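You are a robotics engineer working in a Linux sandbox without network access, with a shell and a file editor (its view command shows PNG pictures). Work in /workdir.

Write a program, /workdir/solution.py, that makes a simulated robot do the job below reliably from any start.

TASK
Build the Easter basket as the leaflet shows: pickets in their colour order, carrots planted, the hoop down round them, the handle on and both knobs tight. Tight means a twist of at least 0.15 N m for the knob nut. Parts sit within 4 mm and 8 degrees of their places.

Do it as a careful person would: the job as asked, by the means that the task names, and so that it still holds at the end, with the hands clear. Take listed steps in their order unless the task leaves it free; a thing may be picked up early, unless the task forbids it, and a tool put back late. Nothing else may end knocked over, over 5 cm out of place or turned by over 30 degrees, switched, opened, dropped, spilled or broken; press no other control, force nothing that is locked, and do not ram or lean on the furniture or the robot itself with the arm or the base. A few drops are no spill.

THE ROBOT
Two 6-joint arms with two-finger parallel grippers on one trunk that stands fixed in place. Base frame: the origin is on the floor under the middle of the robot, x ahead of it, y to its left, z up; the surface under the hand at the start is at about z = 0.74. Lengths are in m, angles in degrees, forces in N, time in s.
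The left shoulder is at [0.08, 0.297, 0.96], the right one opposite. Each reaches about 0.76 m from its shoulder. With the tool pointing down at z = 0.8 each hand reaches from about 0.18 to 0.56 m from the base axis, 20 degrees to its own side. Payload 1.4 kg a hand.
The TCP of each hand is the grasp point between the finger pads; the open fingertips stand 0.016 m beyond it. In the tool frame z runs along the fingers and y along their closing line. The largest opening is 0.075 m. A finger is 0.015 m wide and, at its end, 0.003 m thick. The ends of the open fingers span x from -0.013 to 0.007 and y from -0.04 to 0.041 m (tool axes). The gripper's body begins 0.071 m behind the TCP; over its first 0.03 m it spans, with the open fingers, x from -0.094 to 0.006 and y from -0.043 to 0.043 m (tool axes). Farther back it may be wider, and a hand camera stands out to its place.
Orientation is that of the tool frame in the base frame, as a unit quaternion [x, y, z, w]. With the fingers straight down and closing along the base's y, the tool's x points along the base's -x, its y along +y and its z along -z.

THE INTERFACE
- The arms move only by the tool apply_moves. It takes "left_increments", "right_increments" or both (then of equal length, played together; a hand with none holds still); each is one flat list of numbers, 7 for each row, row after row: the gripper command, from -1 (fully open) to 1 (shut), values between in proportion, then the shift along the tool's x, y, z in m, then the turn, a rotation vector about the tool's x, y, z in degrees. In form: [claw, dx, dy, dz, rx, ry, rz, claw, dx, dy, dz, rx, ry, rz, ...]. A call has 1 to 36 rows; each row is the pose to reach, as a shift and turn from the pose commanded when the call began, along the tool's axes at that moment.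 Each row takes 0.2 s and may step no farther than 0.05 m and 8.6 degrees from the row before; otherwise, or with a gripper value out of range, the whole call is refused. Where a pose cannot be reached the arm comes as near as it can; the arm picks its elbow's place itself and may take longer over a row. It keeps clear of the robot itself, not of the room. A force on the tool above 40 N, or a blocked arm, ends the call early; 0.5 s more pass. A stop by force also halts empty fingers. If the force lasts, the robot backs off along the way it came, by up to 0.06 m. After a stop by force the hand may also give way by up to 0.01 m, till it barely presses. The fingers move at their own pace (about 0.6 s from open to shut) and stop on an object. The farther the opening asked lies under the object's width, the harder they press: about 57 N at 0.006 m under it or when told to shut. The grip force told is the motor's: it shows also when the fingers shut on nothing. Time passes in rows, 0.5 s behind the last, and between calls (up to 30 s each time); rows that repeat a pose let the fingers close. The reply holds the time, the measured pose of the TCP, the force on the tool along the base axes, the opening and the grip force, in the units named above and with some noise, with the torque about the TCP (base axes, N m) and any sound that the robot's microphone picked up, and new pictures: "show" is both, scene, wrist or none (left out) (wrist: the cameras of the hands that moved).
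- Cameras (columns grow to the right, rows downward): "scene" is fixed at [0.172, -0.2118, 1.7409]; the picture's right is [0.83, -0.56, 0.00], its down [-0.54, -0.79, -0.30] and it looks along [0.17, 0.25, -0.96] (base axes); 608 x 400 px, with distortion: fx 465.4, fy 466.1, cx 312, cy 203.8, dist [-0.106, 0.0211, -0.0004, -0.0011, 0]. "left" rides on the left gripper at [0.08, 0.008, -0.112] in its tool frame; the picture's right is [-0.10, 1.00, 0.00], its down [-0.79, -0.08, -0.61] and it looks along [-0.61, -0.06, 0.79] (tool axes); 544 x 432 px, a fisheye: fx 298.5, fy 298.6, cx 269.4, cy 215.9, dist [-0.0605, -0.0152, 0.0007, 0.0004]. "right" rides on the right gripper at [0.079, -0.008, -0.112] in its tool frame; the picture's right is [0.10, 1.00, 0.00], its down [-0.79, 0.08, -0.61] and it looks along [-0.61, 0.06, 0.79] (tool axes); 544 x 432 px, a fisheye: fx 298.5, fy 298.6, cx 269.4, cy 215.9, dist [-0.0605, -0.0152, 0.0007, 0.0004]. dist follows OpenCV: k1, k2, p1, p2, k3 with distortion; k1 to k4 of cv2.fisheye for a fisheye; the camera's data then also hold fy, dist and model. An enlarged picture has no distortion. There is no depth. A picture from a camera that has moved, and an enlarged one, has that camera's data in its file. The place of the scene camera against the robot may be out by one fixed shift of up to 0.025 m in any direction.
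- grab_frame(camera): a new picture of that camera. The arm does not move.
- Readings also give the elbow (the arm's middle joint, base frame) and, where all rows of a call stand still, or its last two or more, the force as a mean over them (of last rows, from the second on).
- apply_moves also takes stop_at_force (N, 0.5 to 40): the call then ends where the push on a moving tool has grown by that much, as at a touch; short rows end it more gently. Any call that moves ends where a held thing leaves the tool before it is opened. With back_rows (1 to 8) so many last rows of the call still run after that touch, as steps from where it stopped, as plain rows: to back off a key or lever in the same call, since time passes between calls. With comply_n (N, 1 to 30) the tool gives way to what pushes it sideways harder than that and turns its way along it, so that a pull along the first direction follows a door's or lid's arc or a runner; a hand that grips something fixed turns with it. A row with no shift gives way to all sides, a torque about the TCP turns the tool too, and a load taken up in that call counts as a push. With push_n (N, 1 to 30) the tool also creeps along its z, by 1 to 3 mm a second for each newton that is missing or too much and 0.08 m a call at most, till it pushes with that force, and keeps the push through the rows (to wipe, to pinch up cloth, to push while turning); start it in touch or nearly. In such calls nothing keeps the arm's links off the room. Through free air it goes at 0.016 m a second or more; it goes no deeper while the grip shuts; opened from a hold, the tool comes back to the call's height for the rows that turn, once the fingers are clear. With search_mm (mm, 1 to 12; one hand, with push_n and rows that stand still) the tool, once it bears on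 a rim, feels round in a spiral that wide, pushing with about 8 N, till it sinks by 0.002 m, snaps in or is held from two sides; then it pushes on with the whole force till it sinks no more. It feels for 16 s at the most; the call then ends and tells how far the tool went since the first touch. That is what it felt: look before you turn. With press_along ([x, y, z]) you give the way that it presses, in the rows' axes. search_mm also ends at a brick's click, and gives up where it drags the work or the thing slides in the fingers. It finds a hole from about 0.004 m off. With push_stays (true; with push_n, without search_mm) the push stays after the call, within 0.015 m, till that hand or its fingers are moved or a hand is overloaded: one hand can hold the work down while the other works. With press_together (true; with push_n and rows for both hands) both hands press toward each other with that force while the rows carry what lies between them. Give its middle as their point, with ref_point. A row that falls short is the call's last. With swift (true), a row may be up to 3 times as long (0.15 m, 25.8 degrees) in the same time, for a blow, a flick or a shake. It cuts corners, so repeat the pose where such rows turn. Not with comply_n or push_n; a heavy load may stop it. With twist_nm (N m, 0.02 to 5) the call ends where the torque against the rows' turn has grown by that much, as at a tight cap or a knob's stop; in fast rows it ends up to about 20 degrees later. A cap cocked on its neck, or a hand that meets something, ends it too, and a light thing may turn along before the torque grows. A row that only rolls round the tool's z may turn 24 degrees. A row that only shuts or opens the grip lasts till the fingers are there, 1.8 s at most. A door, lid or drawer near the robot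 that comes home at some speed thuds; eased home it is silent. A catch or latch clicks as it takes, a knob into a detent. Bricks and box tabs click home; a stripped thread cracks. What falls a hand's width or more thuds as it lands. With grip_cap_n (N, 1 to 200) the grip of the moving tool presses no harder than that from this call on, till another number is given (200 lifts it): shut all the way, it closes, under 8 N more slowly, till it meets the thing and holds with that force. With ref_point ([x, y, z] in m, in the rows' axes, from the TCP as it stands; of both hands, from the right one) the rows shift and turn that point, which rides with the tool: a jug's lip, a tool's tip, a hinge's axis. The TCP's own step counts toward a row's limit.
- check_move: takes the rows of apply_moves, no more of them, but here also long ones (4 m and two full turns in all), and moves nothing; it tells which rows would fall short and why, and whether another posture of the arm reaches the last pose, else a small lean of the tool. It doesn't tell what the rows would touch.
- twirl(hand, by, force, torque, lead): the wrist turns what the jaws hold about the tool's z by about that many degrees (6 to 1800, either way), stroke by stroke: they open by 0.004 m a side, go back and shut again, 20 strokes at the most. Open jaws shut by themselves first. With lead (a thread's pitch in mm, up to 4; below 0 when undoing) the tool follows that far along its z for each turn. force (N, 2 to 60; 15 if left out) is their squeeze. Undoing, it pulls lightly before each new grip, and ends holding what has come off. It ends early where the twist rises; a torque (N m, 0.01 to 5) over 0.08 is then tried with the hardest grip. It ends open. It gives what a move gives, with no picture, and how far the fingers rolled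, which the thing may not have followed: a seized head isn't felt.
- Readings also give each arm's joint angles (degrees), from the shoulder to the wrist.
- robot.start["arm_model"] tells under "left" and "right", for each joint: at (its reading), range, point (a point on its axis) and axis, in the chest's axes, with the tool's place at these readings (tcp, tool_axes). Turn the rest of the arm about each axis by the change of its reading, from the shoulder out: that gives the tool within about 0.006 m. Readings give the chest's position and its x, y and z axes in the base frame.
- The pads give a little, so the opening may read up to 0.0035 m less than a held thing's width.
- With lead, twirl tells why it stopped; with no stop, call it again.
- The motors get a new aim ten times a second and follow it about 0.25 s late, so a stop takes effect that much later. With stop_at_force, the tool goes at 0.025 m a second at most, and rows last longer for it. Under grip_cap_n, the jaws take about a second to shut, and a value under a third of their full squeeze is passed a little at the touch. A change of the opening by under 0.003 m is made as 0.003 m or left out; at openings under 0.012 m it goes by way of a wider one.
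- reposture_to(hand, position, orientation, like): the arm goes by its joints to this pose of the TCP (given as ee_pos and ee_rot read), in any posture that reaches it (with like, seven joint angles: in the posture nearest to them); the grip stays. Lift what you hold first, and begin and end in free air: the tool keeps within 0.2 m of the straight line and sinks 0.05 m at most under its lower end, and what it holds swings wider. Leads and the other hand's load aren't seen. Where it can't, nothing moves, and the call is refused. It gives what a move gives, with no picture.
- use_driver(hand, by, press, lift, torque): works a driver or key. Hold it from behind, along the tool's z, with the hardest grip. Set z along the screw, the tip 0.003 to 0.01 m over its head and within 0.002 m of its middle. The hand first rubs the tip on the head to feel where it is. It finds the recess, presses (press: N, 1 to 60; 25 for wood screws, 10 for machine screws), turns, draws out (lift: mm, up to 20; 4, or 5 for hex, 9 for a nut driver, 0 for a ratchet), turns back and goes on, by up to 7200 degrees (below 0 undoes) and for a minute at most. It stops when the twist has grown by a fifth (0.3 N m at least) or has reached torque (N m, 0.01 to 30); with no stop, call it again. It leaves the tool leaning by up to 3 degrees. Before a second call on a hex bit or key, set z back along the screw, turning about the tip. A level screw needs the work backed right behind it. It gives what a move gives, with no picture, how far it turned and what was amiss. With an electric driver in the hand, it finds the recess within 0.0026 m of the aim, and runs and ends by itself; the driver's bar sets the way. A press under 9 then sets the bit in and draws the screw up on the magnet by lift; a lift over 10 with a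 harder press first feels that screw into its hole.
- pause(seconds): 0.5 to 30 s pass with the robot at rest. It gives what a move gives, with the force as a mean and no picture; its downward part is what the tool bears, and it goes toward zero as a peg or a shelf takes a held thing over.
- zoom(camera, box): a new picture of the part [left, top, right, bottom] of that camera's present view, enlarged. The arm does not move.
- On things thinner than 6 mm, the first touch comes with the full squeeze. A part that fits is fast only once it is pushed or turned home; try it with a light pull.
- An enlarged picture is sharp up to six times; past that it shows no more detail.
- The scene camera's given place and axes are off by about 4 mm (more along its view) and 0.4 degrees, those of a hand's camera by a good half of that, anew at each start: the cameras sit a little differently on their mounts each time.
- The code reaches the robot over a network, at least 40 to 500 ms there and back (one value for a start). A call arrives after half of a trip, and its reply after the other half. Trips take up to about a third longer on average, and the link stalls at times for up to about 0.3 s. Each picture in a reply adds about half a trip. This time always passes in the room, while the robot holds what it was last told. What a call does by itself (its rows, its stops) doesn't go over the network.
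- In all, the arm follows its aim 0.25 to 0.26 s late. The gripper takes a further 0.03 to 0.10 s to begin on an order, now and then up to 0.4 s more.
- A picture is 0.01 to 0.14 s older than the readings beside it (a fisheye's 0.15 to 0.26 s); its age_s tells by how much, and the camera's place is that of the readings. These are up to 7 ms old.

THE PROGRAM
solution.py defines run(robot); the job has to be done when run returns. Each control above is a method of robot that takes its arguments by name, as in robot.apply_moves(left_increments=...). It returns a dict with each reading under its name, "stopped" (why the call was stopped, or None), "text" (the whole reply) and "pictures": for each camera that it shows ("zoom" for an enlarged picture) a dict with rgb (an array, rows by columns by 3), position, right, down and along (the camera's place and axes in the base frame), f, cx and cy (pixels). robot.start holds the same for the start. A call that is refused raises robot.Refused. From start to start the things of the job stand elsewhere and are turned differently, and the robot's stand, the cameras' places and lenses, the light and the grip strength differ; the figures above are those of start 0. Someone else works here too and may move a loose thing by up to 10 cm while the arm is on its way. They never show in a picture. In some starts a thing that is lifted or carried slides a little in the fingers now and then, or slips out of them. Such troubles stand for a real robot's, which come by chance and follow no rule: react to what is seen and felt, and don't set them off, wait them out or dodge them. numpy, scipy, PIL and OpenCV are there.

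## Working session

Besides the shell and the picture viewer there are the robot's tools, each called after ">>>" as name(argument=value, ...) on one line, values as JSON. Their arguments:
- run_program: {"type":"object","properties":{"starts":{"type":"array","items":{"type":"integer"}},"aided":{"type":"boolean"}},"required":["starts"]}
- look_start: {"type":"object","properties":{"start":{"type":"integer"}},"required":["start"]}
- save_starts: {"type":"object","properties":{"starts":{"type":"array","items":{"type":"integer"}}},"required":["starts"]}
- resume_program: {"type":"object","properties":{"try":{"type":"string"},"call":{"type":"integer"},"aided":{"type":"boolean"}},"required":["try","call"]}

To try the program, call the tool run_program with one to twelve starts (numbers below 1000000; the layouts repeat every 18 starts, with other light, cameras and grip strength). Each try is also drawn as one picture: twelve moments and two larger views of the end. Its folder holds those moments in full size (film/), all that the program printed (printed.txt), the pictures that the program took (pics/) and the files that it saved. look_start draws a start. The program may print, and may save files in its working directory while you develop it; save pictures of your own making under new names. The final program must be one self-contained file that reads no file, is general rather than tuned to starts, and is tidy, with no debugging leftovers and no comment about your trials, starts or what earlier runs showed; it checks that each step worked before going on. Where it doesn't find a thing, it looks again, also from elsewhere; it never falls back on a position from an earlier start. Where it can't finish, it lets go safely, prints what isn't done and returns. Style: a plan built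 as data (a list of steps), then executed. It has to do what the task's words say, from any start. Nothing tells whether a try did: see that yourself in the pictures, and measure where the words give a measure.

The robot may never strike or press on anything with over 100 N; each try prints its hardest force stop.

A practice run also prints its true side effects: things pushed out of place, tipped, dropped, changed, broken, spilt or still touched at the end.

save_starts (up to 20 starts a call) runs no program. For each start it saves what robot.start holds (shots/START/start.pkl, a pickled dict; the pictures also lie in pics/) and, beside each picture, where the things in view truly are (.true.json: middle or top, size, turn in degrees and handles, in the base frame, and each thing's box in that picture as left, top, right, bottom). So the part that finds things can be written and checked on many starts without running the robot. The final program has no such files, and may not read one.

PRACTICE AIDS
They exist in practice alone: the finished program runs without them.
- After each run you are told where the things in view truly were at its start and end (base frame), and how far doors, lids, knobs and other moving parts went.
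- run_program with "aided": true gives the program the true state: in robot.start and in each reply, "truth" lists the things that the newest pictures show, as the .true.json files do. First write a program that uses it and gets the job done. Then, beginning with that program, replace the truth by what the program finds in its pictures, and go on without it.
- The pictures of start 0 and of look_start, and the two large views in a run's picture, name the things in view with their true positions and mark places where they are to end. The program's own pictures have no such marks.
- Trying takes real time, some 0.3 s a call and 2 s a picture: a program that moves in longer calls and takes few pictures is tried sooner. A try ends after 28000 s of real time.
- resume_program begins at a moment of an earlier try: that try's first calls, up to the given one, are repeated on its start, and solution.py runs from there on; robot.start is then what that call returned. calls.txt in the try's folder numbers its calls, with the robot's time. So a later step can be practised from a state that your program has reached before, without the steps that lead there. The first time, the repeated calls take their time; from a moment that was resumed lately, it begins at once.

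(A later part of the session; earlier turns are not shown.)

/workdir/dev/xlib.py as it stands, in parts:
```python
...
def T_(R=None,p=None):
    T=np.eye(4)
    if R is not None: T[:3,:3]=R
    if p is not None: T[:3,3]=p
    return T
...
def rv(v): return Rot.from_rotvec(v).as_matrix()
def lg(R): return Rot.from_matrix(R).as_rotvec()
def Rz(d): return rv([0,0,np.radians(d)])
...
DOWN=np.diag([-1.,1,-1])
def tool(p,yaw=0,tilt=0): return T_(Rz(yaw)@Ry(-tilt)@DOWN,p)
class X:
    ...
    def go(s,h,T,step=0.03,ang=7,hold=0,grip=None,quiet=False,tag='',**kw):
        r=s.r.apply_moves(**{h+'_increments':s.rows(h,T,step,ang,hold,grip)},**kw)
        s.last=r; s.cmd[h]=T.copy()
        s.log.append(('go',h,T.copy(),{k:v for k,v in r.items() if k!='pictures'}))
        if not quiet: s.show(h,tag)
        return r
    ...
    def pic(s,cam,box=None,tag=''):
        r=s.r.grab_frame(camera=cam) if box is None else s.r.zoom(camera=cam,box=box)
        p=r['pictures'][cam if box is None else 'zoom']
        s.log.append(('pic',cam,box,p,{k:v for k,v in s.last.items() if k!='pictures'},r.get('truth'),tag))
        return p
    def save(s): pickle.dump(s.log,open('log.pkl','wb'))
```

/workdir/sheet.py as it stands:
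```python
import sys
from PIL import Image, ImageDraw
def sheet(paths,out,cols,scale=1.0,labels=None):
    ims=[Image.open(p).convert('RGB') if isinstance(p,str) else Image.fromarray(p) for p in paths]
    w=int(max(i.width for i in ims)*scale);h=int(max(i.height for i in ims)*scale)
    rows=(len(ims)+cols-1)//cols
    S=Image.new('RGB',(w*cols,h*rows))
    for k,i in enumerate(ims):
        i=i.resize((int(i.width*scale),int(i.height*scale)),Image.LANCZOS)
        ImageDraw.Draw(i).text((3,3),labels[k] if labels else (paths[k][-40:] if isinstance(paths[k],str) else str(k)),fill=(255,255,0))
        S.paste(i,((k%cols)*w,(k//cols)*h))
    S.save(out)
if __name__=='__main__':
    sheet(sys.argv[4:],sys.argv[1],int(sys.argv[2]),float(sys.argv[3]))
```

```bash
cd /workdir; cat > dev/kin0.py <<'E'
import sys; sys.path.insert(0,'/workdir/dev')
from xlib import *
IDX=[0,1,3,4,5,6]
class Kin:
    def __init__(s,m,chest):
        s.at=np.radians(m['at'])[IDX]; s.P=np.array(m['point'])[IDX]+chest; A=np.array(m['axis'])[IDX]; s.A=A/np.linalg.norm(A,axis=1)[:,None]
        R=Rot.from_matrix(np.array(m['tool_axes']).T).as_matrix()
        s.M=T_(R,np.array(m['tcp'])+chest); s.lim=np.radians(m['range'])[IDX]
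    def fk(s,q,jac=False):
        T=np.eye(4);J=[]
        for i in range(6):
            J.append((T[:3,:3]@s.A[i],T[:3,:3]@s.P[i]+T[:3,3]))
            R=rv(s.A[i]*(q[i]-s.at[i])); T=T@T_(R,s.P[i]-R@s.P[i])
        T=T@s.M
        if jac: return T,np.array([np.r_[np.cross(a,T[:3,3]-p),a] for a,p in J]).T,J
        return T
    def ik(s,T,q):
        q=q.copy()
        for _ in range(30):
            F,J,_=s.fk(q,True); e=np.r_[T[:3,3]-F[:3,3],lg(T[:3,:3]@F[:3,:3].T)]
            if np.linalg.norm(e)<1e-7:break
            q+=np.linalg.solve(J.T@J+1e-6*np.eye(6),J.T@e)
        return q
E
cat > dev/a1.py <<'E'
from kin0 import *
for s in [0,1,5,9]:
  d=pickle.load(open(f'shots/{s}/start.pkl','rb'))
  for h in ['left','right']:
    K=Kin(d['arm_model'][h],np.array([0,0,0.96]))
    T,J,A=K.fk(np.radians([0,0,90,90,90,0]),True)
    print(s,h,T[:3,3],np.degrees(lg(T[:3,:3]@DOWN)),np.array([p for a,p in A]).ravel())
print(np.array([a for a,p in A]))
d=pickle.load(open('shots/0/start.pkl','rb'))
K=Kin(d['arm_model']['right'],np.array([0,0,0.96]))
for l in pickle.load(open('runs/003_start0/log.pkl','rb')):
    if l[1]!='right':continue
    r=l[3];q=np.radians(r['right_joint angles'])[IDX]
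    P=T_(Rot.from_quat(r['right_ee_rot']).as_matrix(),r['right_ee_pos'])
    qc=K.ik(l[2],q);qm=K.ik(P,q)
    print(np.degrees(qc).round(2),np.degrees(qm-qc).round(2),np.degrees(q-qm).round(2))
E
PYTHONPATH=dev python3 dev/a1.py
```

```text
0 left [0.281  0.3    1.0437] [ 0.0001 -0.0067  0.0079] [0.06   0.3    0.9191 0.08   0.3    0.96   0.08   0.3    1.224  0.325  0.3    1.284  0.3645 0.3001 1.21   0.325  0.3    1.1747]
0 right [ 0.281  -0.3     1.0437] [-0.0012 -0.0001  0.0007] [ 0.06   -0.3     0.9191  0.08   -0.2999  0.96    0.08   -0.3     1.224   0.325  -0.3     1.284   0.3645 -0.3     1.2101  0.3251 -0.3     1.1748]
1 left [0.281  0.3    1.0437] [ 0.0007 -0.0046 -0.0011] [0.06   0.3    0.9191 0.08   0.3    0.96   0.08   0.3    1.224  0.325  0.2999 1.284  0.3645 0.3    1.2101 0.325  0.3    1.1747]
1 right [ 0.281  -0.3     1.0437] [-0.0057  0.0054 -0.0007] [ 0.06   -0.3     0.9191  0.08   -0.2999  0.96    0.08   -0.3     1.224   0.325  -0.2999  1.284   0.3645 -0.3     1.21    0.325  -0.3     1.1747]
5 left [0.281  0.3    1.0437] [-0.0003 -0.0058  0.0027] [0.06   0.3    0.9191 0.08   0.3    0.96   0.08   0.3    1.224  0.325  0.3    1.284  0.3645 0.3    1.21   0.325  0.3    1.1747]
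5 right [ 0.281  -0.3     1.0437] [ 0.0017 -0.0021 -0.0023] [ 0.06   -0.3     0.9191  0.08   -0.2999  0.96    0.08   -0.3     1.224   0.325  -0.3     1.2841  0.3645 -0.3     1.2101  0.325  -0.3     1.1748]
9 left [0.281  0.3    1.0437] [-0.0016  0.0007 -0.0055] [0.06   0.3    0.9191 0.08   0.3    0.96   0.08   0.3    1.224  0.325  0.3    1.284  0.3645 0.2999 1.21   0.325  0.3    1.1747]
9 right [ 0.281  -0.3     1.0438] [ 0.0029  0.0002 -0.0053] [ 0.06   -0.3     0.9191  0.0799 -0.3     0.96    0.08   -0.3     1.224   0.325  -0.3     1.284   0.3645 -0.3     1.21    0.325  -0.3     1.1747]
[[ 0.      0.      1.    ]
 [ 0.0001  1.      0.    ]
 [ 0.0001  1.     -0.    ]
 [ 0.0001  1.      0.    ]
 [-1.      0.0001 -0.    ]
 [ 0.      0.     -1.    ]]
[33.29 30.05 73.3  76.65 90.    3.29] [-0.07 -0.99  1.11 -0.7  -0.29  0.02] [-0.02 -0.06  0.09 -0.05  0.09 -0.02]
[33.22 30.26 72.98 76.76 90.    3.22] [ 0.06 -0.81  0.95 -0.72 -0.29  0.16] [ 0.02 -0.06  0.07 -0.03 -0.01  0.03]
[33.14 30.48 72.65 76.87 90.    3.14] [ 0.25 -0.64  0.69 -0.64 -0.29  0.23] [ 0.01 -0.04  0.05 -0.03 -0.01  0.03]
[33.06 30.69 72.33 76.98 90.    3.06] [ 0.21 -0.78  0.87 -0.78 -0.26  0.3 ] [ 0.03 -0.01  0.01 -0.   -0.04  0.04]
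[32.99 30.9  72.   77.1  90.    2.99] [ 0.23 -0.64  0.71 -0.64 -0.29  0.33] [-0.02 -0.06  0.09 -0.05 -0.01 -0.01]
[32.83 31.33 71.34 77.33 90.    2.83] [ 0.35 -0.77  0.77 -0.81 -0.22  0.45] [ 0.01  0.03 -0.11  0.07 -0.08  0.02]
[32.68 31.77 70.66 77.57 90.    2.68] [ 0.33 -0.86  0.99 -0.93 -0.22  0.43] [-0.01  0.09 -0.15  0.06  0.02 -0.01]
[32.76 31.55 71.   77.45 90.    2.76] [ 0.24 -0.61  0.59 -0.66 -0.26  0.34] [ 0.    0.07 -0.09  0.01  0.06  0.01]
[32.83 31.33 71.34 77.33 90.    2.83] [ 0.2  -0.47  0.34 -0.67 -0.22  0.29] [-0.03  0.13 -0.17  0.04  0.02 -0.02]
[32.91 31.12 71.67 77.21 90.    2.91] [ 0.15 -0.28  0.05 -0.57 -0.22  0.24] [-0.06  0.06 -0.12  0.05  0.02 -0.05]
[32.99 30.9  72.   77.1  90.    2.99] [ 0.1   0.05 -0.12 -0.36 -0.22  0.2 ] [ 0.01 -0.05  0.12 -0.04  0.02 -0.08]
[33.14 30.48 72.65 76.87 90.    3.14] [ 0.08  0.39 -0.1  -0.21 -0.14  0.06] [-0.02  0.04  0.05 -0.06 -0.05 -0.  ]
[33.29 30.05 73.3  76.65 90.    3.29] [-0.13  0.7  -0.16 -0.03 -0.29 -0.15] [ 0.03  0.04 -0.04 -0.02  0.09 -0.05]
[33.45 29.63 73.94 76.43 90.    3.45] [-0.19  0.84 -0.21  0.13 -0.25 -0.32] [ 0.04  0.03 -0.13  0.04 -0.05  0.07]
[33.29 30.05 73.3  76.65 90.    3.29] [-0.11  0.41  0.52 -0.16 -0.25 -0.13] [ 0.01  0.14 -0.22  0.12  0.05  0.03]
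[33.41 30.19 73.09 76.72 90.    3.41] [-0.16  0.37  0.57 -0.07 -0.29 -0.29] [ 0.04  0.03 -0.05  0.05  0.09  0.07]
[33.53 30.33 72.87 76.79 90.    3.53] [-0.25  0.2   0.74 -0.18 -0.25 -0.27] [ 0.02  0.07 -0.11  0.09  0.05  0.04]
[33.65 30.47 72.66 76.87 90.    3.65] [-0.21  0.11  0.68 -0.25 -0.18 -0.23] [-0.04  0.02 -0.04 -0.02 -0.02 -0.02]
[33.76 30.61 72.44 76.94 90.    3.77] [-0.26 -0.16  0.98 -0.42 -0.25 -0.28] [-0.01  0.15 -0.13  0.18 -0.04  0.01]
[34.   30.9  72.01 77.09 90.    4.  ] [-0.18 -0.25  0.74 -0.31 -0.18 -0.2 ] [-0.02 -0.05  0.05 -0.09 -0.12 -0.1 ]
[34.23 31.18 71.57 77.25 90.    4.23] [-0.26 -0.54  1.04 -0.47 -0.25 -0.28] [ 0.03 -0.05  0.1  -0.08 -0.04 -0.05]
[34.11 31.04 71.79 77.17 90.    4.12] [-0.16 -0.48  0.72 -0.46 -0.29 -0.18] [ 0.05  0.04 -0.01 -0.01 -0.01 -0.04]
[34.   30.9  72.01 77.09 90.    4.  ] [-0.08 -0.32  0.48 -0.38 -0.29 -0.1 ] [-0.01  0.02 -0.09 -0.02 -0.01  0.  ]
[33.88 30.75 72.23 77.02 90.    3.88] [ 0.01 -0.24  0.34 -0.43 -0.25 -0.  ] [ 0.01  0.09 -0.07  0.11 -0.05  0.02]
[33.76 30.61 72.44 76.94 90.    3.77] [-0.09  0.   -0.05 -0.27 -0.25  0.12] [ 0.02 -0.01  0.11 -0.07  0.05  0.02]
[33.53 30.33 72.87 76.79 90.    3.53] [ 0.11  0.15 -0.17 -0.2  -0.29  0.31] [-0.04  0.12 -0.1   0.1   0.09 -0.04]
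[33.29 30.05 73.3  76.65 90.    3.29] [ 0.21  0.44 -0.28  0.02 -0.18  0.3 ] [-0.    0.   -0.02  0.03 -0.02  0.  ]
[33.06 29.78 73.72 76.5  90.    3.06] [ 0.22  0.66 -0.13  0.02 -0.18  0.32] [-0.08  0.06 -0.09  0.08 -0.02  0.03]
[33.29 30.05 73.3  76.65 90.    3.29] [ 0.02  0.46  0.19  0.   -0.22  0.11] [-0.01 -0.01 -0.09  0.05  0.02 -0.  ]
[33.29 30.06 73.07 76.88 90.    3.29] [ 0.07  0.46  0.37 -0.18 -0.22  0.16] [-0.06  0.09 -0.04  0.    0.02 -0.05]
[33.29 30.06 72.84 77.1  90.    3.29] [ 0.07  0.45  0.56 -0.36 -0.22  0.16] [-0.06 -0.01  0.    0.06  0.02 -0.05]
[33.29 30.06 72.6  77.33 90.    3.29] [ 0.06  0.47  0.76 -0.58 -0.22  0.15] [-0.05 -0.03  0.03 -0.05  0.02 -0.05]
[33.29 30.07 72.37 77.56 90.    3.29] [ 0.06  0.37  0.84 -0.56 -0.22  0.15] [-0.05  0.06 -0.11  0.1   0.02 -0.05]
[33.29 30.08 71.89 78.03 90.    3.29] [ 0.04  0.39  0.87 -0.71 -0.18  0.13] [-0.03  0.03 -0.16  0.09 -0.02 -0.03]
[33.29 30.1  71.41 78.49 90.    3.29] [-0.    0.43  0.68 -0.61 -0.29  0.09] [ 0.01  0.07 -0.09  0.02  0.09  0.02]
[33.29 30.09 71.65 78.26 90.    3.29] [ 0.02  0.46  0.35 -0.41 -0.25  0.11] [-0.01  0.05 -0.01 -0.05  0.05 -0.  ]
[33.29 30.08 71.89 78.03 90.    3.29] [ 0.01  0.52  0.03 -0.15 -0.25  0.1 ] [-0.01 -0.1   0.08 -0.08  0.05  0.  ]
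[33.29 30.08 72.13 77.79 90.    3.29] [-0.01  0.46 -0.08 -0.09 -0.22  0.08] [ 0.01 -0.04 -0.05 -0.01  0.02  0.02]
[33.29 30.07 72.37 77.56 90.    3.29] [ 0.01  0.44 -0.17  0.13 -0.25  0.1 ] [-0.01 -0.01 -0.    0.01  0.05  0.  ]
[33.29 30.06 72.84 77.1  90.    3.29] [ 0.09  0.47 -0.17  0.35 -0.22  0.07] [ 0.01 -0.03 -0.07  0.04  0.02  0.03]
[33.29 30.05 73.3  76.65 90.    3.29] [ 0.05  0.38 -0.14  0.41 -0.22  0.14] [-0.04  0.07 -0.06  0.04  0.02 -0.04]
[33.29 30.05 73.76 76.19 90.    3.29] [ 0.07  0.46 -0.38  0.57 -0.22  0.16] [ 0.04 -0.01  0.02 -0.06  0.02 -0.05]
[33.29 30.05 73.3  76.65 90.    3.29] [ 0.1   0.45  0.09  0.11 -0.22  0.08] [ 0.01 -0.01  0.02  0.04  0.02  0.02]
```

```bash
cd /workdir; cat > dev/e2.py <<'E'
def run(robot):
    x=X(robot)
    x.go('left',tool([0.28,0.42,1.0],20))
    h='right'
    x.go(h,tool([0.47,-0.06,0.95],30,15))
    x.pic(h,tag='base');x.pic(h,[150,40,400,240],tag='base');x.pic(h,[120,100,420,340],tag='fingers')
    x.go(h,tool([0.48,-0.03,0.92],-13,20),step=0.02)
    x.pic(h,tag='base');x.pic(h,[150,40,400,240],tag='base')
    x.go(h,tool([0.48,-0.03,0.97],30,20),step=0.02)
    x.go(h,tool([0.46,-0.214,0.85],38,0),step=0.02)
    x.pic(h,tag='hoop');x.pic(h,[120,30,420,270],tag='hoop')
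    x.pic('scene',[350,150,450,240],tag='base')
    x.go(h,tool([0.33,-0.09,0.85],20,0),step=0.02)
    x.pic(h,tag='handle');x.pic(h,[100,30,460,300],tag='handle')
    x.go(h,tool([0.28,-0.285,0.80],0,0),step=0.02)
    x.pic(h,tag='nut');x.pic(h,[210,90,330,200],tag='nut')
    x.go(h,tool([0.28,-0.285,0.95],0,0),step=0.02)
    x.go(h,tool([0.28,-0.42,1.0],-20,0),step=0.03)
    x.pic('scene');x.pic('scene',[335,250,385,310],tag='handle')
    x.pic('scene',[255,65,345,155],tag='rack')
    x.pic('scene',[220,140,290,230],tag='carrots')
    h='left'
    x.go(h,tool([0.36,0.27,0.90],0,10),step=0.02)
    x.pic(h,tag='rack');x.pic(h,[170,110,380,300],tag='rack')
    x.go(h,tool([0.45,0.30,0.88],-90,0),step=0.02)
    x.pic(h,tag='rack');x.pic(h,[150,60,400,270],tag='rack')
    x.go(h,tool([0.25,0.2,0.90],-30,0),step=0.02)
    x.pic(h,tag='carrots');x.pic(h,[150,60,400,270],tag='carrots')
    x.save()
E
cat dev/xlib.py dev/e2.py > solution.py
```

```text
(no output)
```

>>> run_program(starts=[0])

```text
start 0: the program ran to its end; ended at 39 s after 34 calls; force stops 0; side effects: none; picture: runs/004_start0/film.png
truly, at the start (base frame, m): basket base middle [0.502, -0.021, 0.816], turned 167.0 degrees; pink picket middle [0.472, 0.298, 0.791], turned -92.0 degrees; yellow picket middle [0.426, 0.248, 0.791], turned -92.0 degrees; blue picket middle [0.384, 0.301, 0.791], turned -92.0 degrees; lilac picket middle [0.516, 0.297, 0.791], turned -92.0 degrees; lilac picket middle [0.47, 0.246, 0.791], turned -92.0 degrees; blue picket middle [0.428, 0.3, 0.791], turned -92.0 degrees; yellow picket middle [0.382, 0.249, 0.791], turned -92.0 degrees; pink picket middle [0.514, 0.245, 0.791], turned -92.0 degrees; felt carrot middle [0.264, 0.226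, 0.798], turned -96.0 degrees; felt carrot middle [0.258, 0.171, 0.798], turned -96.0 degrees; felt carrot middle [0.253, 0.115, 0.798], turned -96.0 degrees; basket hoop middle [0.487, -0.214, 0.747], turned -142.0 degrees; basket handle middle [0.332, -0.064, 0.757], turned 73.0 degrees; knob nut middle [0.299, -0.285, 0.752], turned -61.0 degrees; knob nut middle [0.382, 0.107, 0.752], turned 103.0 degrees
truly, at the end (base frame, m): basket base middle [0.502, -0.021, 0.816], turned 167.0 degrees; pink picket middle [0.472, 0.298, 0.791], turned -92.0 degrees; yellow picket middle [0.426, 0.248, 0.791], turned -92.0 degrees; blue picket middle [0.384, 0.301, 0.791], turned -92.0 degrees; lilac picket middle [0.516, 0.297, 0.791], turned -92.0 degrees; lilac picket middle [0.47, 0.246, 0.791], turned -92.0 degrees; blue picket middle [0.428, 0.3, 0.791], turned -92.0 degrees; yellow picket middle [0.382, 0.249, 0.791], turned -92.0 degrees; pink picket middle [0.514, 0.245, 0.791], turned -92.0 degrees; felt carrot middle [0.264, 0.226, 0.798], turned -96.0 degrees; felt carrot middle [0.258, 0.171, 0.798], turned -96.0 degrees; felt carrot middle [0.253, 0.115, 0.798], turned -96.0 degrees; basket hoop middle [0.487, -0.214, 0.747], turned -142.0 degrees; basket handle middle [0.332, -0.064, 0.757], turned 73.0 degrees; knob nut middle [0.299, -0.285, 0.752], turned -61.0 degrees; knob nut middle [0.382, 0.107, 0.752], turned 103.0 degrees
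 l t1.9 cmd [0.28 0.42 1.  ] err mm [-1.8  2.3 -3. ] deg [0.7 0.1 0. ] F [-4.2, -3.2, -3.6] w 0.075 
 r t4.0 cmd [ 0.47 -0.06  0.95] err mm [-4.3 -1.8  0.7] deg [-0.4  0.  -0.4] F [-6.9, -4.0, -2.3] w 0.075 
 r t7.3 cmd [ 0.48 -0.03  0.92] err mm [ 0.5 -0.8  3.7] deg [ 0.6 -0.4  0.1] F [-5.9, -5.7, -1.8] w 0.075 
 r t10.2 cmd [ 0.48 -0.03  0.97] err mm [-0.2  1.6  0.3] deg [-0.3 -0.3 -0.4] F [-8.1, -4.3, -3.1] w 0.075 
 r t13.4 cmd [ 0.46  -0.214  0.85 ] err mm [0.7 1.3 5.6] deg [ 0.8 -0.5  0.1] F [-3.8, -0.3, 0.3] w 0.075 
 r t17.0 cmd [ 0.33 -0.09  0.85] err mm [-2.  -2.5 -3.4] deg [-0.1  1.3  0.2] F [4.9, 3.0, -0.9] w 0.075 
 r t20.7 cmd [ 0.28  -0.285  0.8  ] err mm [-2.2  4.  -0.3] deg [-0.1  1.1  0. ] F [1.3, 1.1, 1.1] w 0.075 
 r t23.8 cmd [ 0.28  -0.285  0.95 ] err mm [-2.7 -1.3 -4.6] deg [-0.2  0.6 -0.1] F [-0.2, 0.4, -1.2] w 0.075 
 r t25.6 cmd [ 0.28 -0.42  1.  ] err mm [-0.6 -2.1  1. ] deg [-0.8 -0.6 -0.1] F [0.1, 1.3, -0.4] w 0.075 
 l t29.8 cmd [0.36 0.27 0.9 ] err mm [ 0.7 -0.4  6.4] deg [-0.4 -0.6 -0.2] F [2.3, 0.2, 1.0] w 0.075 
 l t33.9 cmd [0.45 0.3  0.88] err mm [-1.4 -0.7  1. ] deg [-0.5 -0.5  0.3] F [-4.6, 1.1, -1.2] w 0.075 
 l t37.8 cmd [0.25 0.2  0.9 ] err mm [ 4.5 -0.6 -0.6] deg [-0.5  0.3 -0.1] F [4.0, -1.1, 0.5] w 0.075
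```

```bash
cd /workdir; ls runs/004_start0/pics/*.png | wc -l; python3 sheet.py v/a.png 3 1 $(ls runs/004_start0/pics/*.png | tail -n +4 | head -12);  python3 sheet.py v/b.png 3 1 $(ls runs/004_start0/pics/*.png | tail -n +16)
```

```text
25
```

View /workdir/v/a.png

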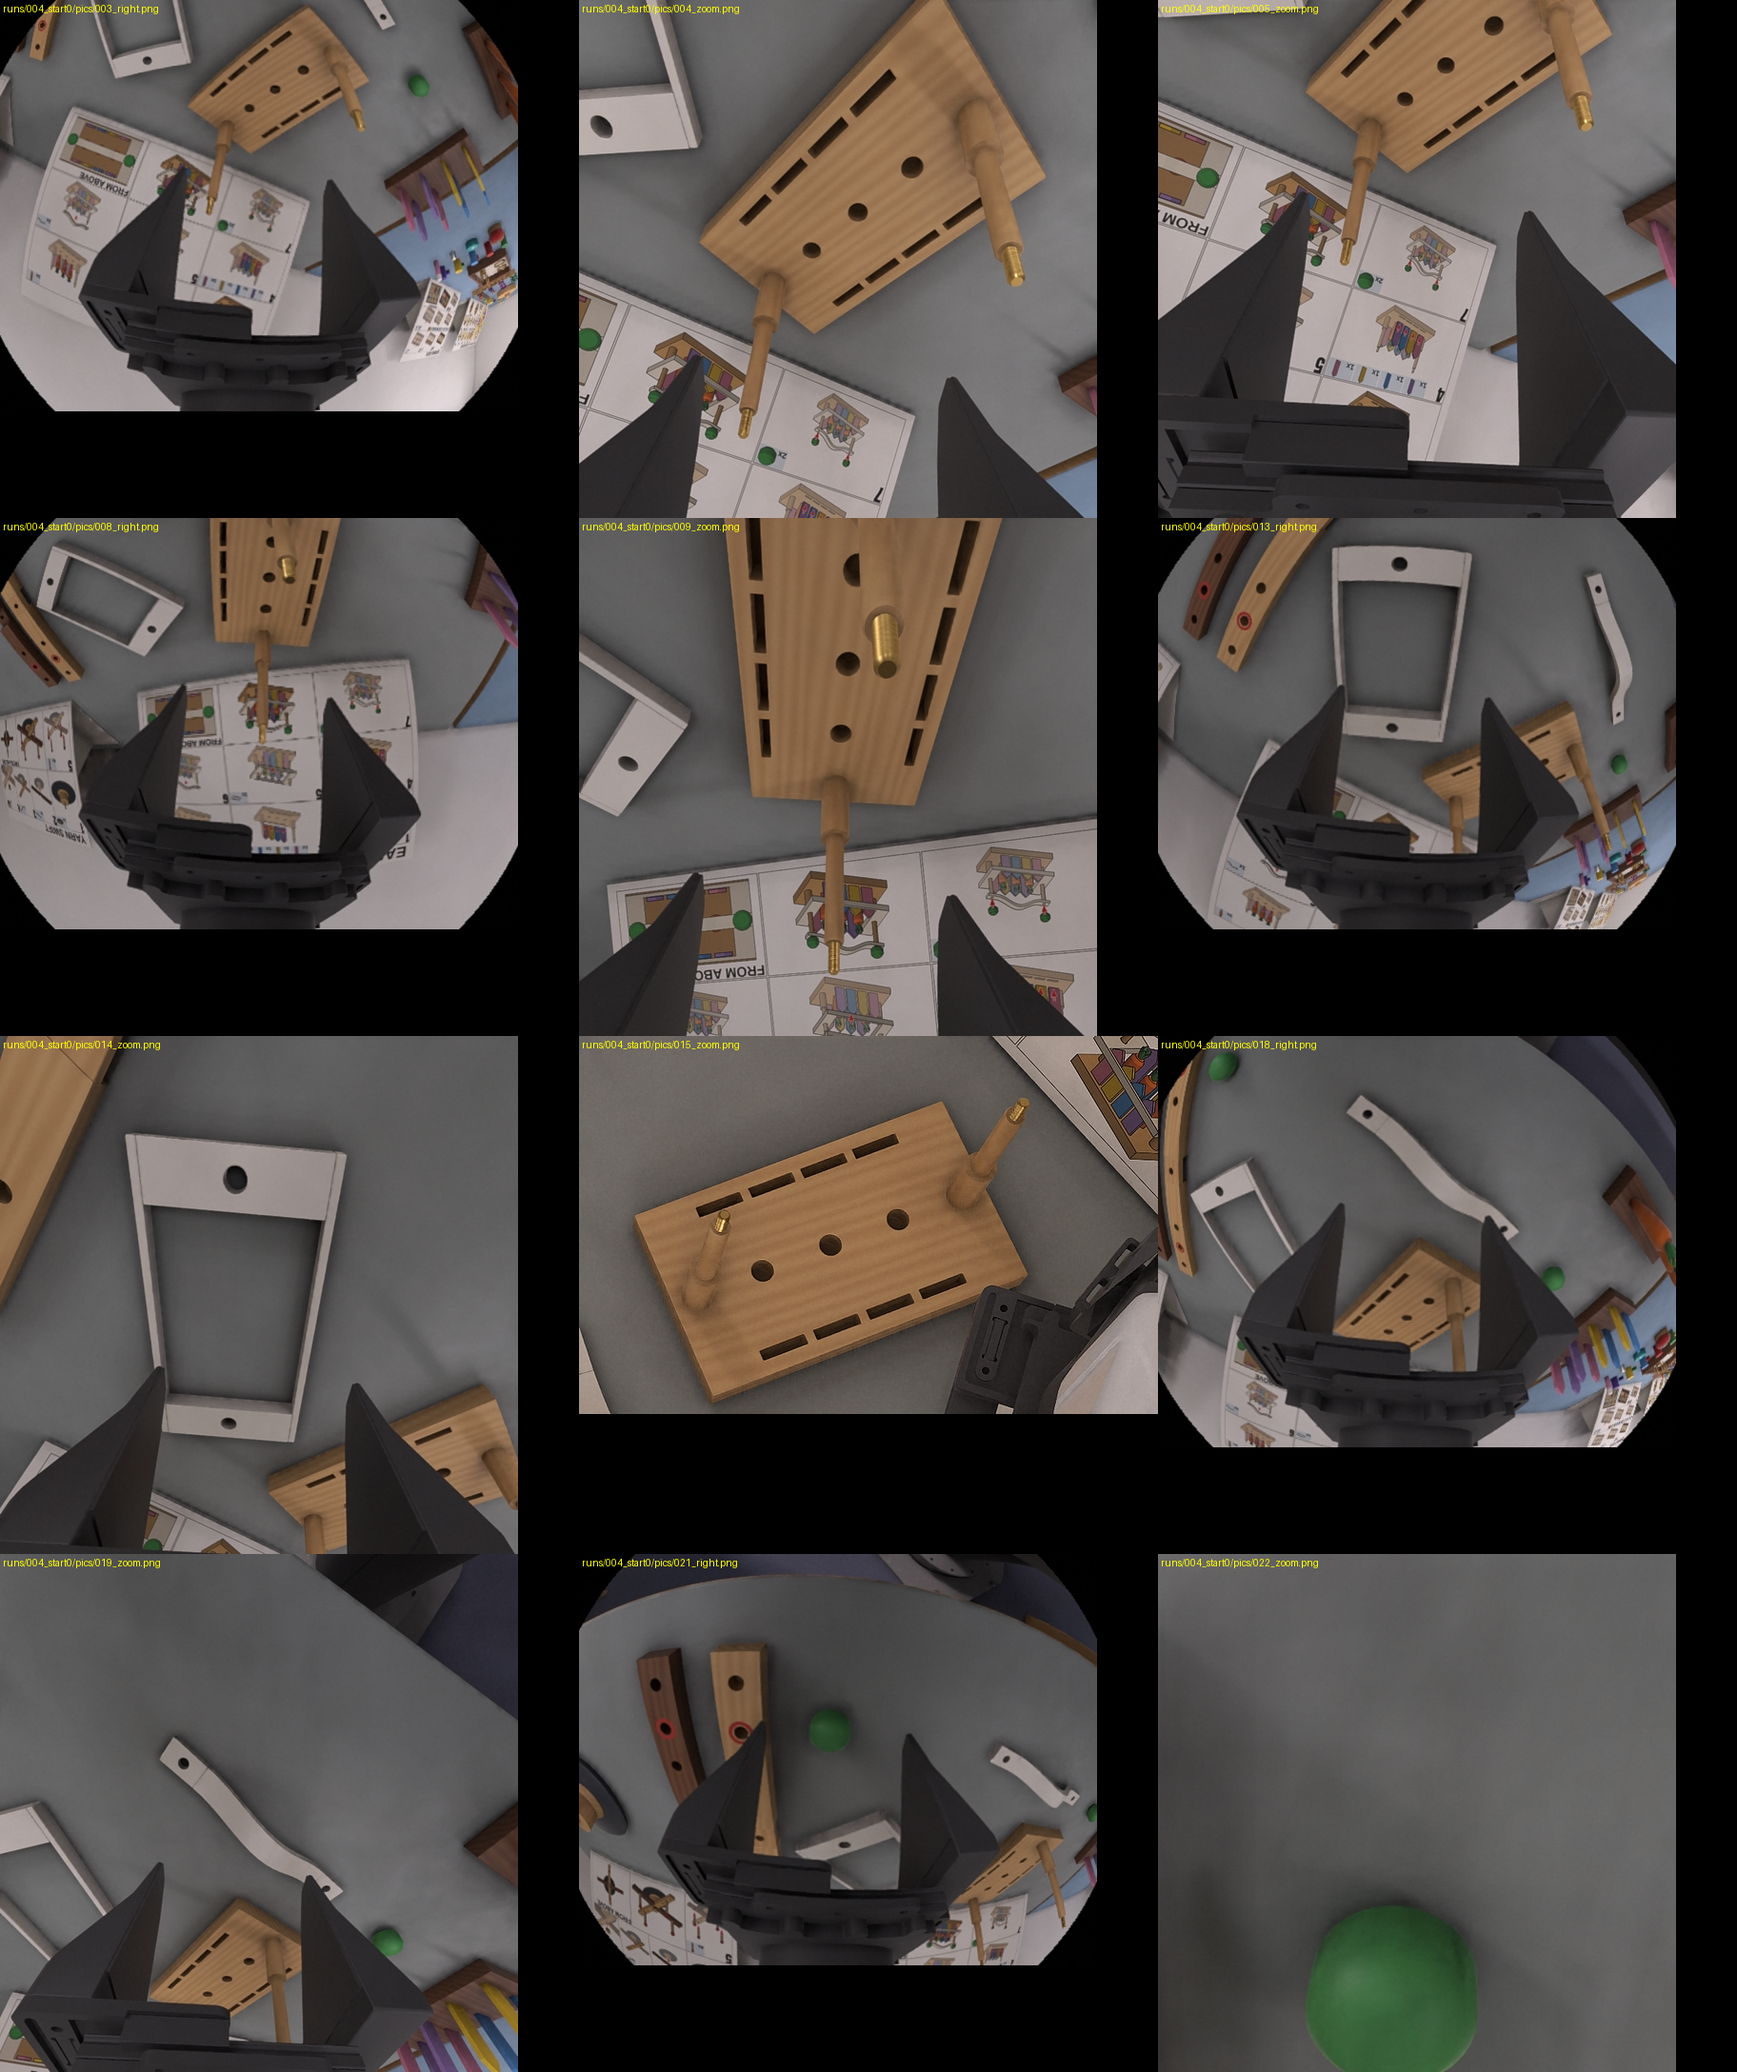

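View /workdir/v/b.png

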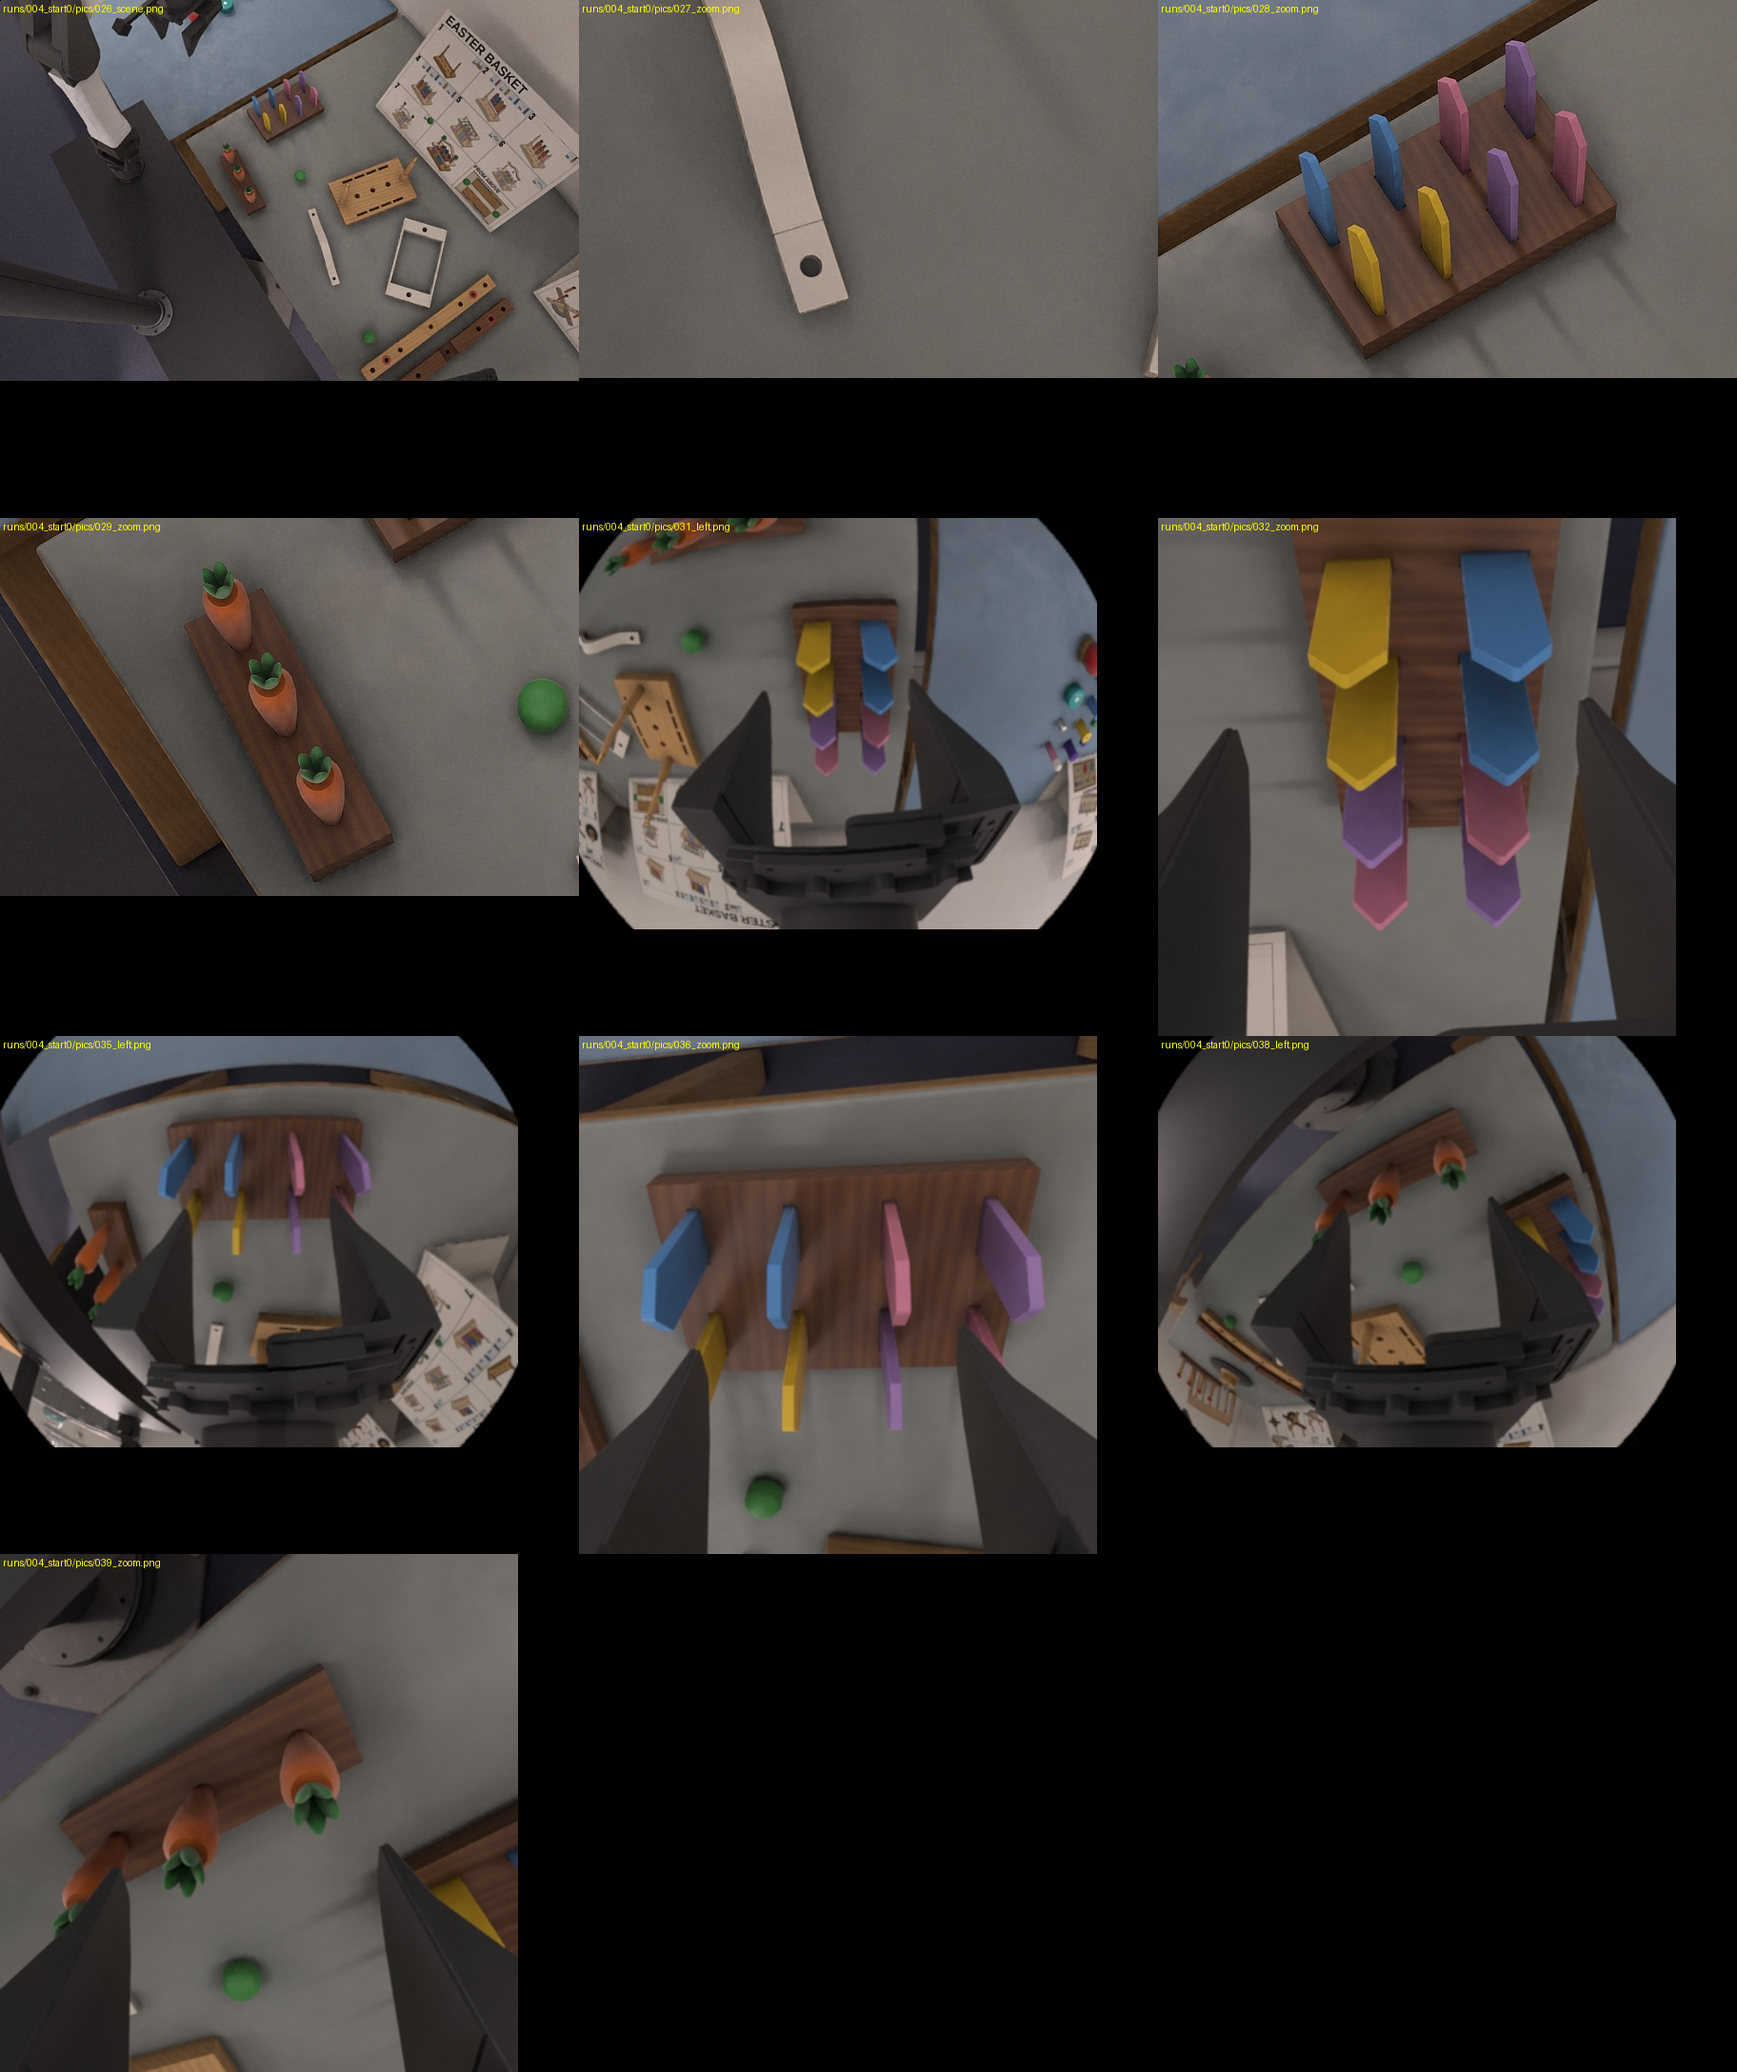

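```bash
cd /workdir; cat > dev/cam0.py <<'E'
from kin0 import *
import cv2
from PIL import Image
class Cam:
    def __init__(s,p):
        s.rgb=p['rgb']; s.f=np.array([p['f'],p.get('fy',p['f'])]); s.c=np.array([p['cx'],p['cy']]); s.model=p.get('model'); s.k=p.get('dist')
        U,_,V=np.linalg.svd(np.array([p['right'],p['down'],p['along']]).T); s.T=T_(U@V,p['position'])
    def px(s,P):
        x,y,z=P[...,0],P[...,1],P[...,2]
        if s.model=='fisheye':
            r=np.hypot(x,y)+1e-12;t=np.arctan2(r,z);k=s.k;t2=t*t
            g=t*(1+t2*(k[0]+t2*(k[1]+t2*(k[2]+t2*k[3]))))/r; u,v=x*g,y*g
        else:
            u,v=x/z,y/z
            if s.model=='radial':
                k=s.k;r2=u*u+v*v;g=1+r2*(k[0]+r2*(k[1]+r2*k[4]))
                u,v=u*g+2*k[2]*u*v+k[3]*(r2+2*u*u),v*g+k[2]*(r2+2*v*v)+2*k[3]*u*v
        return np.stack([u,v],-1)*s.f+s.c
    def proj(s,P,T=None):
        T=s.T if T is None else T
        return s.px((np.asarray(P)-T[:3,3])@T[:3,:3])
def load(run):
    return [l for l in pickle.load(open(run+'/log.pkl','rb')) if l[0]=='pic']
E
cat > dev/a2.py <<'E'
from cam0 import *
L=load('runs/004_start0')
for i,l in enumerate(L):
    p=l[3];print(i,l[1],l[2],l[6],p['rgb'].shape,p['f'],p['cx'],p['cy'],p['along'],p['right'],p['position'],p['age_s'])
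E
PYTHONPATH=dev python3 dev/a2.py
```

```text
Traceback (most recent call last):
  File "/workdir/dev/a2.py", line 1, in <module>
    from cam0 import *
  File "/workdir/dev/cam0.py", line 2, in <module>
    import cv2
ModuleNotFoundError: No module named 'cv2'
```

```bash
cd /workdir; cat > dev/a3.py <<'E'
from cam0 import *
L=load('runs/004_start0')
def rect(c,ctr,yaw,z,w,h,s=5):
    u,v=np.meshgrid(np.arange(-w/2,w/2,1/s),np.arange(h/2,-h/2,-1/s))
    P=np.stack([u,v,0*u],-1)*1e-3@Rz(yaw).T+[*ctr,z]
    m=c.proj(P).astype(np.float32)
    im=cv2.remap(c.rgb,m[...,0],m[...,1],cv2.INTER_CUBIC)
    im=np.clip(im*1.4,0,255).astype(np.uint8)
    for x in range(-int(w/2)//10*10+10,int(w/2),10):
        X=int((x+w/2)*s);cv2.line(im,(X,0),(X,8),(0,255,255));cv2.putText(im,str(x),(X-10,20),0,0.35,(0,255,255))
    for y in range(-int(h/2)//10*10+10,int(h/2),10):
        Y=int((h/2-y)*s);cv2.line(im,(0,Y),(8,Y),(0,255,255));cv2.putText(im,str(y),(10,Y+4),0,0.35,(0,255,255))
    return im
if __name__=='__main__':
    a=rect(Cam(L[7][3]),(0.502,-0.021),-13,0.756,240,150)
    Image.fromarray(a).save('v/a.png')
E
python3 dev/a3.py
```

```text
(no output)
```

View /workdir/v/a.png

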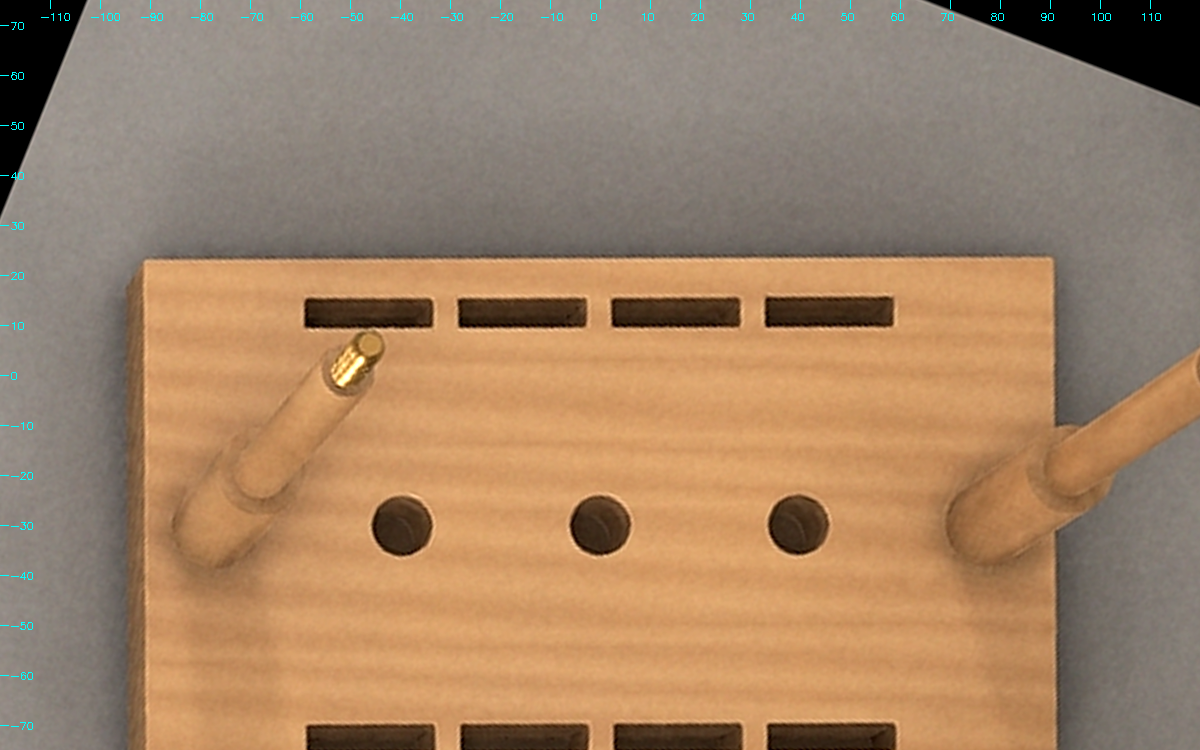

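```bash
cd /workdir; cat > dev/e3.py <<'E'
def look(pos,tgt,roll=0):
    pass
def run(robot):
    t0=time.time()
    x=X(robot)
    def fullbox(): return [120,66,420,366]
    # left gripper in front of right camera, several rolls
    x.go('right',tool([0.28,-0.2,1.0],45))
    x.go('left',tool([0.30,0.12,1.0],-30),step=0.02)
    x.go('right',tool([0.27,-0.08,1.02],70,35),step=0.02)
    for yaw in (-90,-45,0,45):
        x.go('left',tool([0.30,0.13,1.0],yaw),step=0.02,hold=2,grip=-1)
        x.pic('right',fullbox(),tag='grip%d'%yaw)
        x.pic('scene',[200,20,330,150],tag='grip%d'%yaw)
    x.go('left',tool([0.30,0.13,1.0],0),step=0.02,hold=4,grip=1)
    x.pic('right',fullbox(),tag='shut');x.pic('left',fullbox(),tag='shut');x.pic('left',tag='shut')
    x.go('left',tool([0.30,0.13,1.0],0),step=0.02,hold=4,grip=0)
    x.pic('left',fullbox(),tag='half')
    x.go('left',tool([0.28,0.42,1.0],0),step=0.03,grip=-1)
    x.pic('left',fullbox(),tag='open')
    x.go('right',tool([0.27,-0.2,0.95],45,10),step=0.02)
    # low side views
    x.go('right',tool([0.27,-0.2,0.80],45,25),step=0.02,hold=2)
    x.pic('right',tag='side');x.pic('right',[170,60,370,260],tag='side')
    x.go('right',tool([0.27,-0.2,0.95],45,10),step=0.02)
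    x.go('right',tool([0.30,0.02,0.95],80,10),step=0.02)
    x.go('right',tool([0.27,0.03,0.85],60,30),step=0.02,hold=2)
    x.pic('right',tag='side');x.pic('right',[170,60,370,260],tag='side')
    print(time.time()-t0)
    x.save()
E
cat dev/xlib.py dev/e3.py > solution.py
```

```text
(no output)
```

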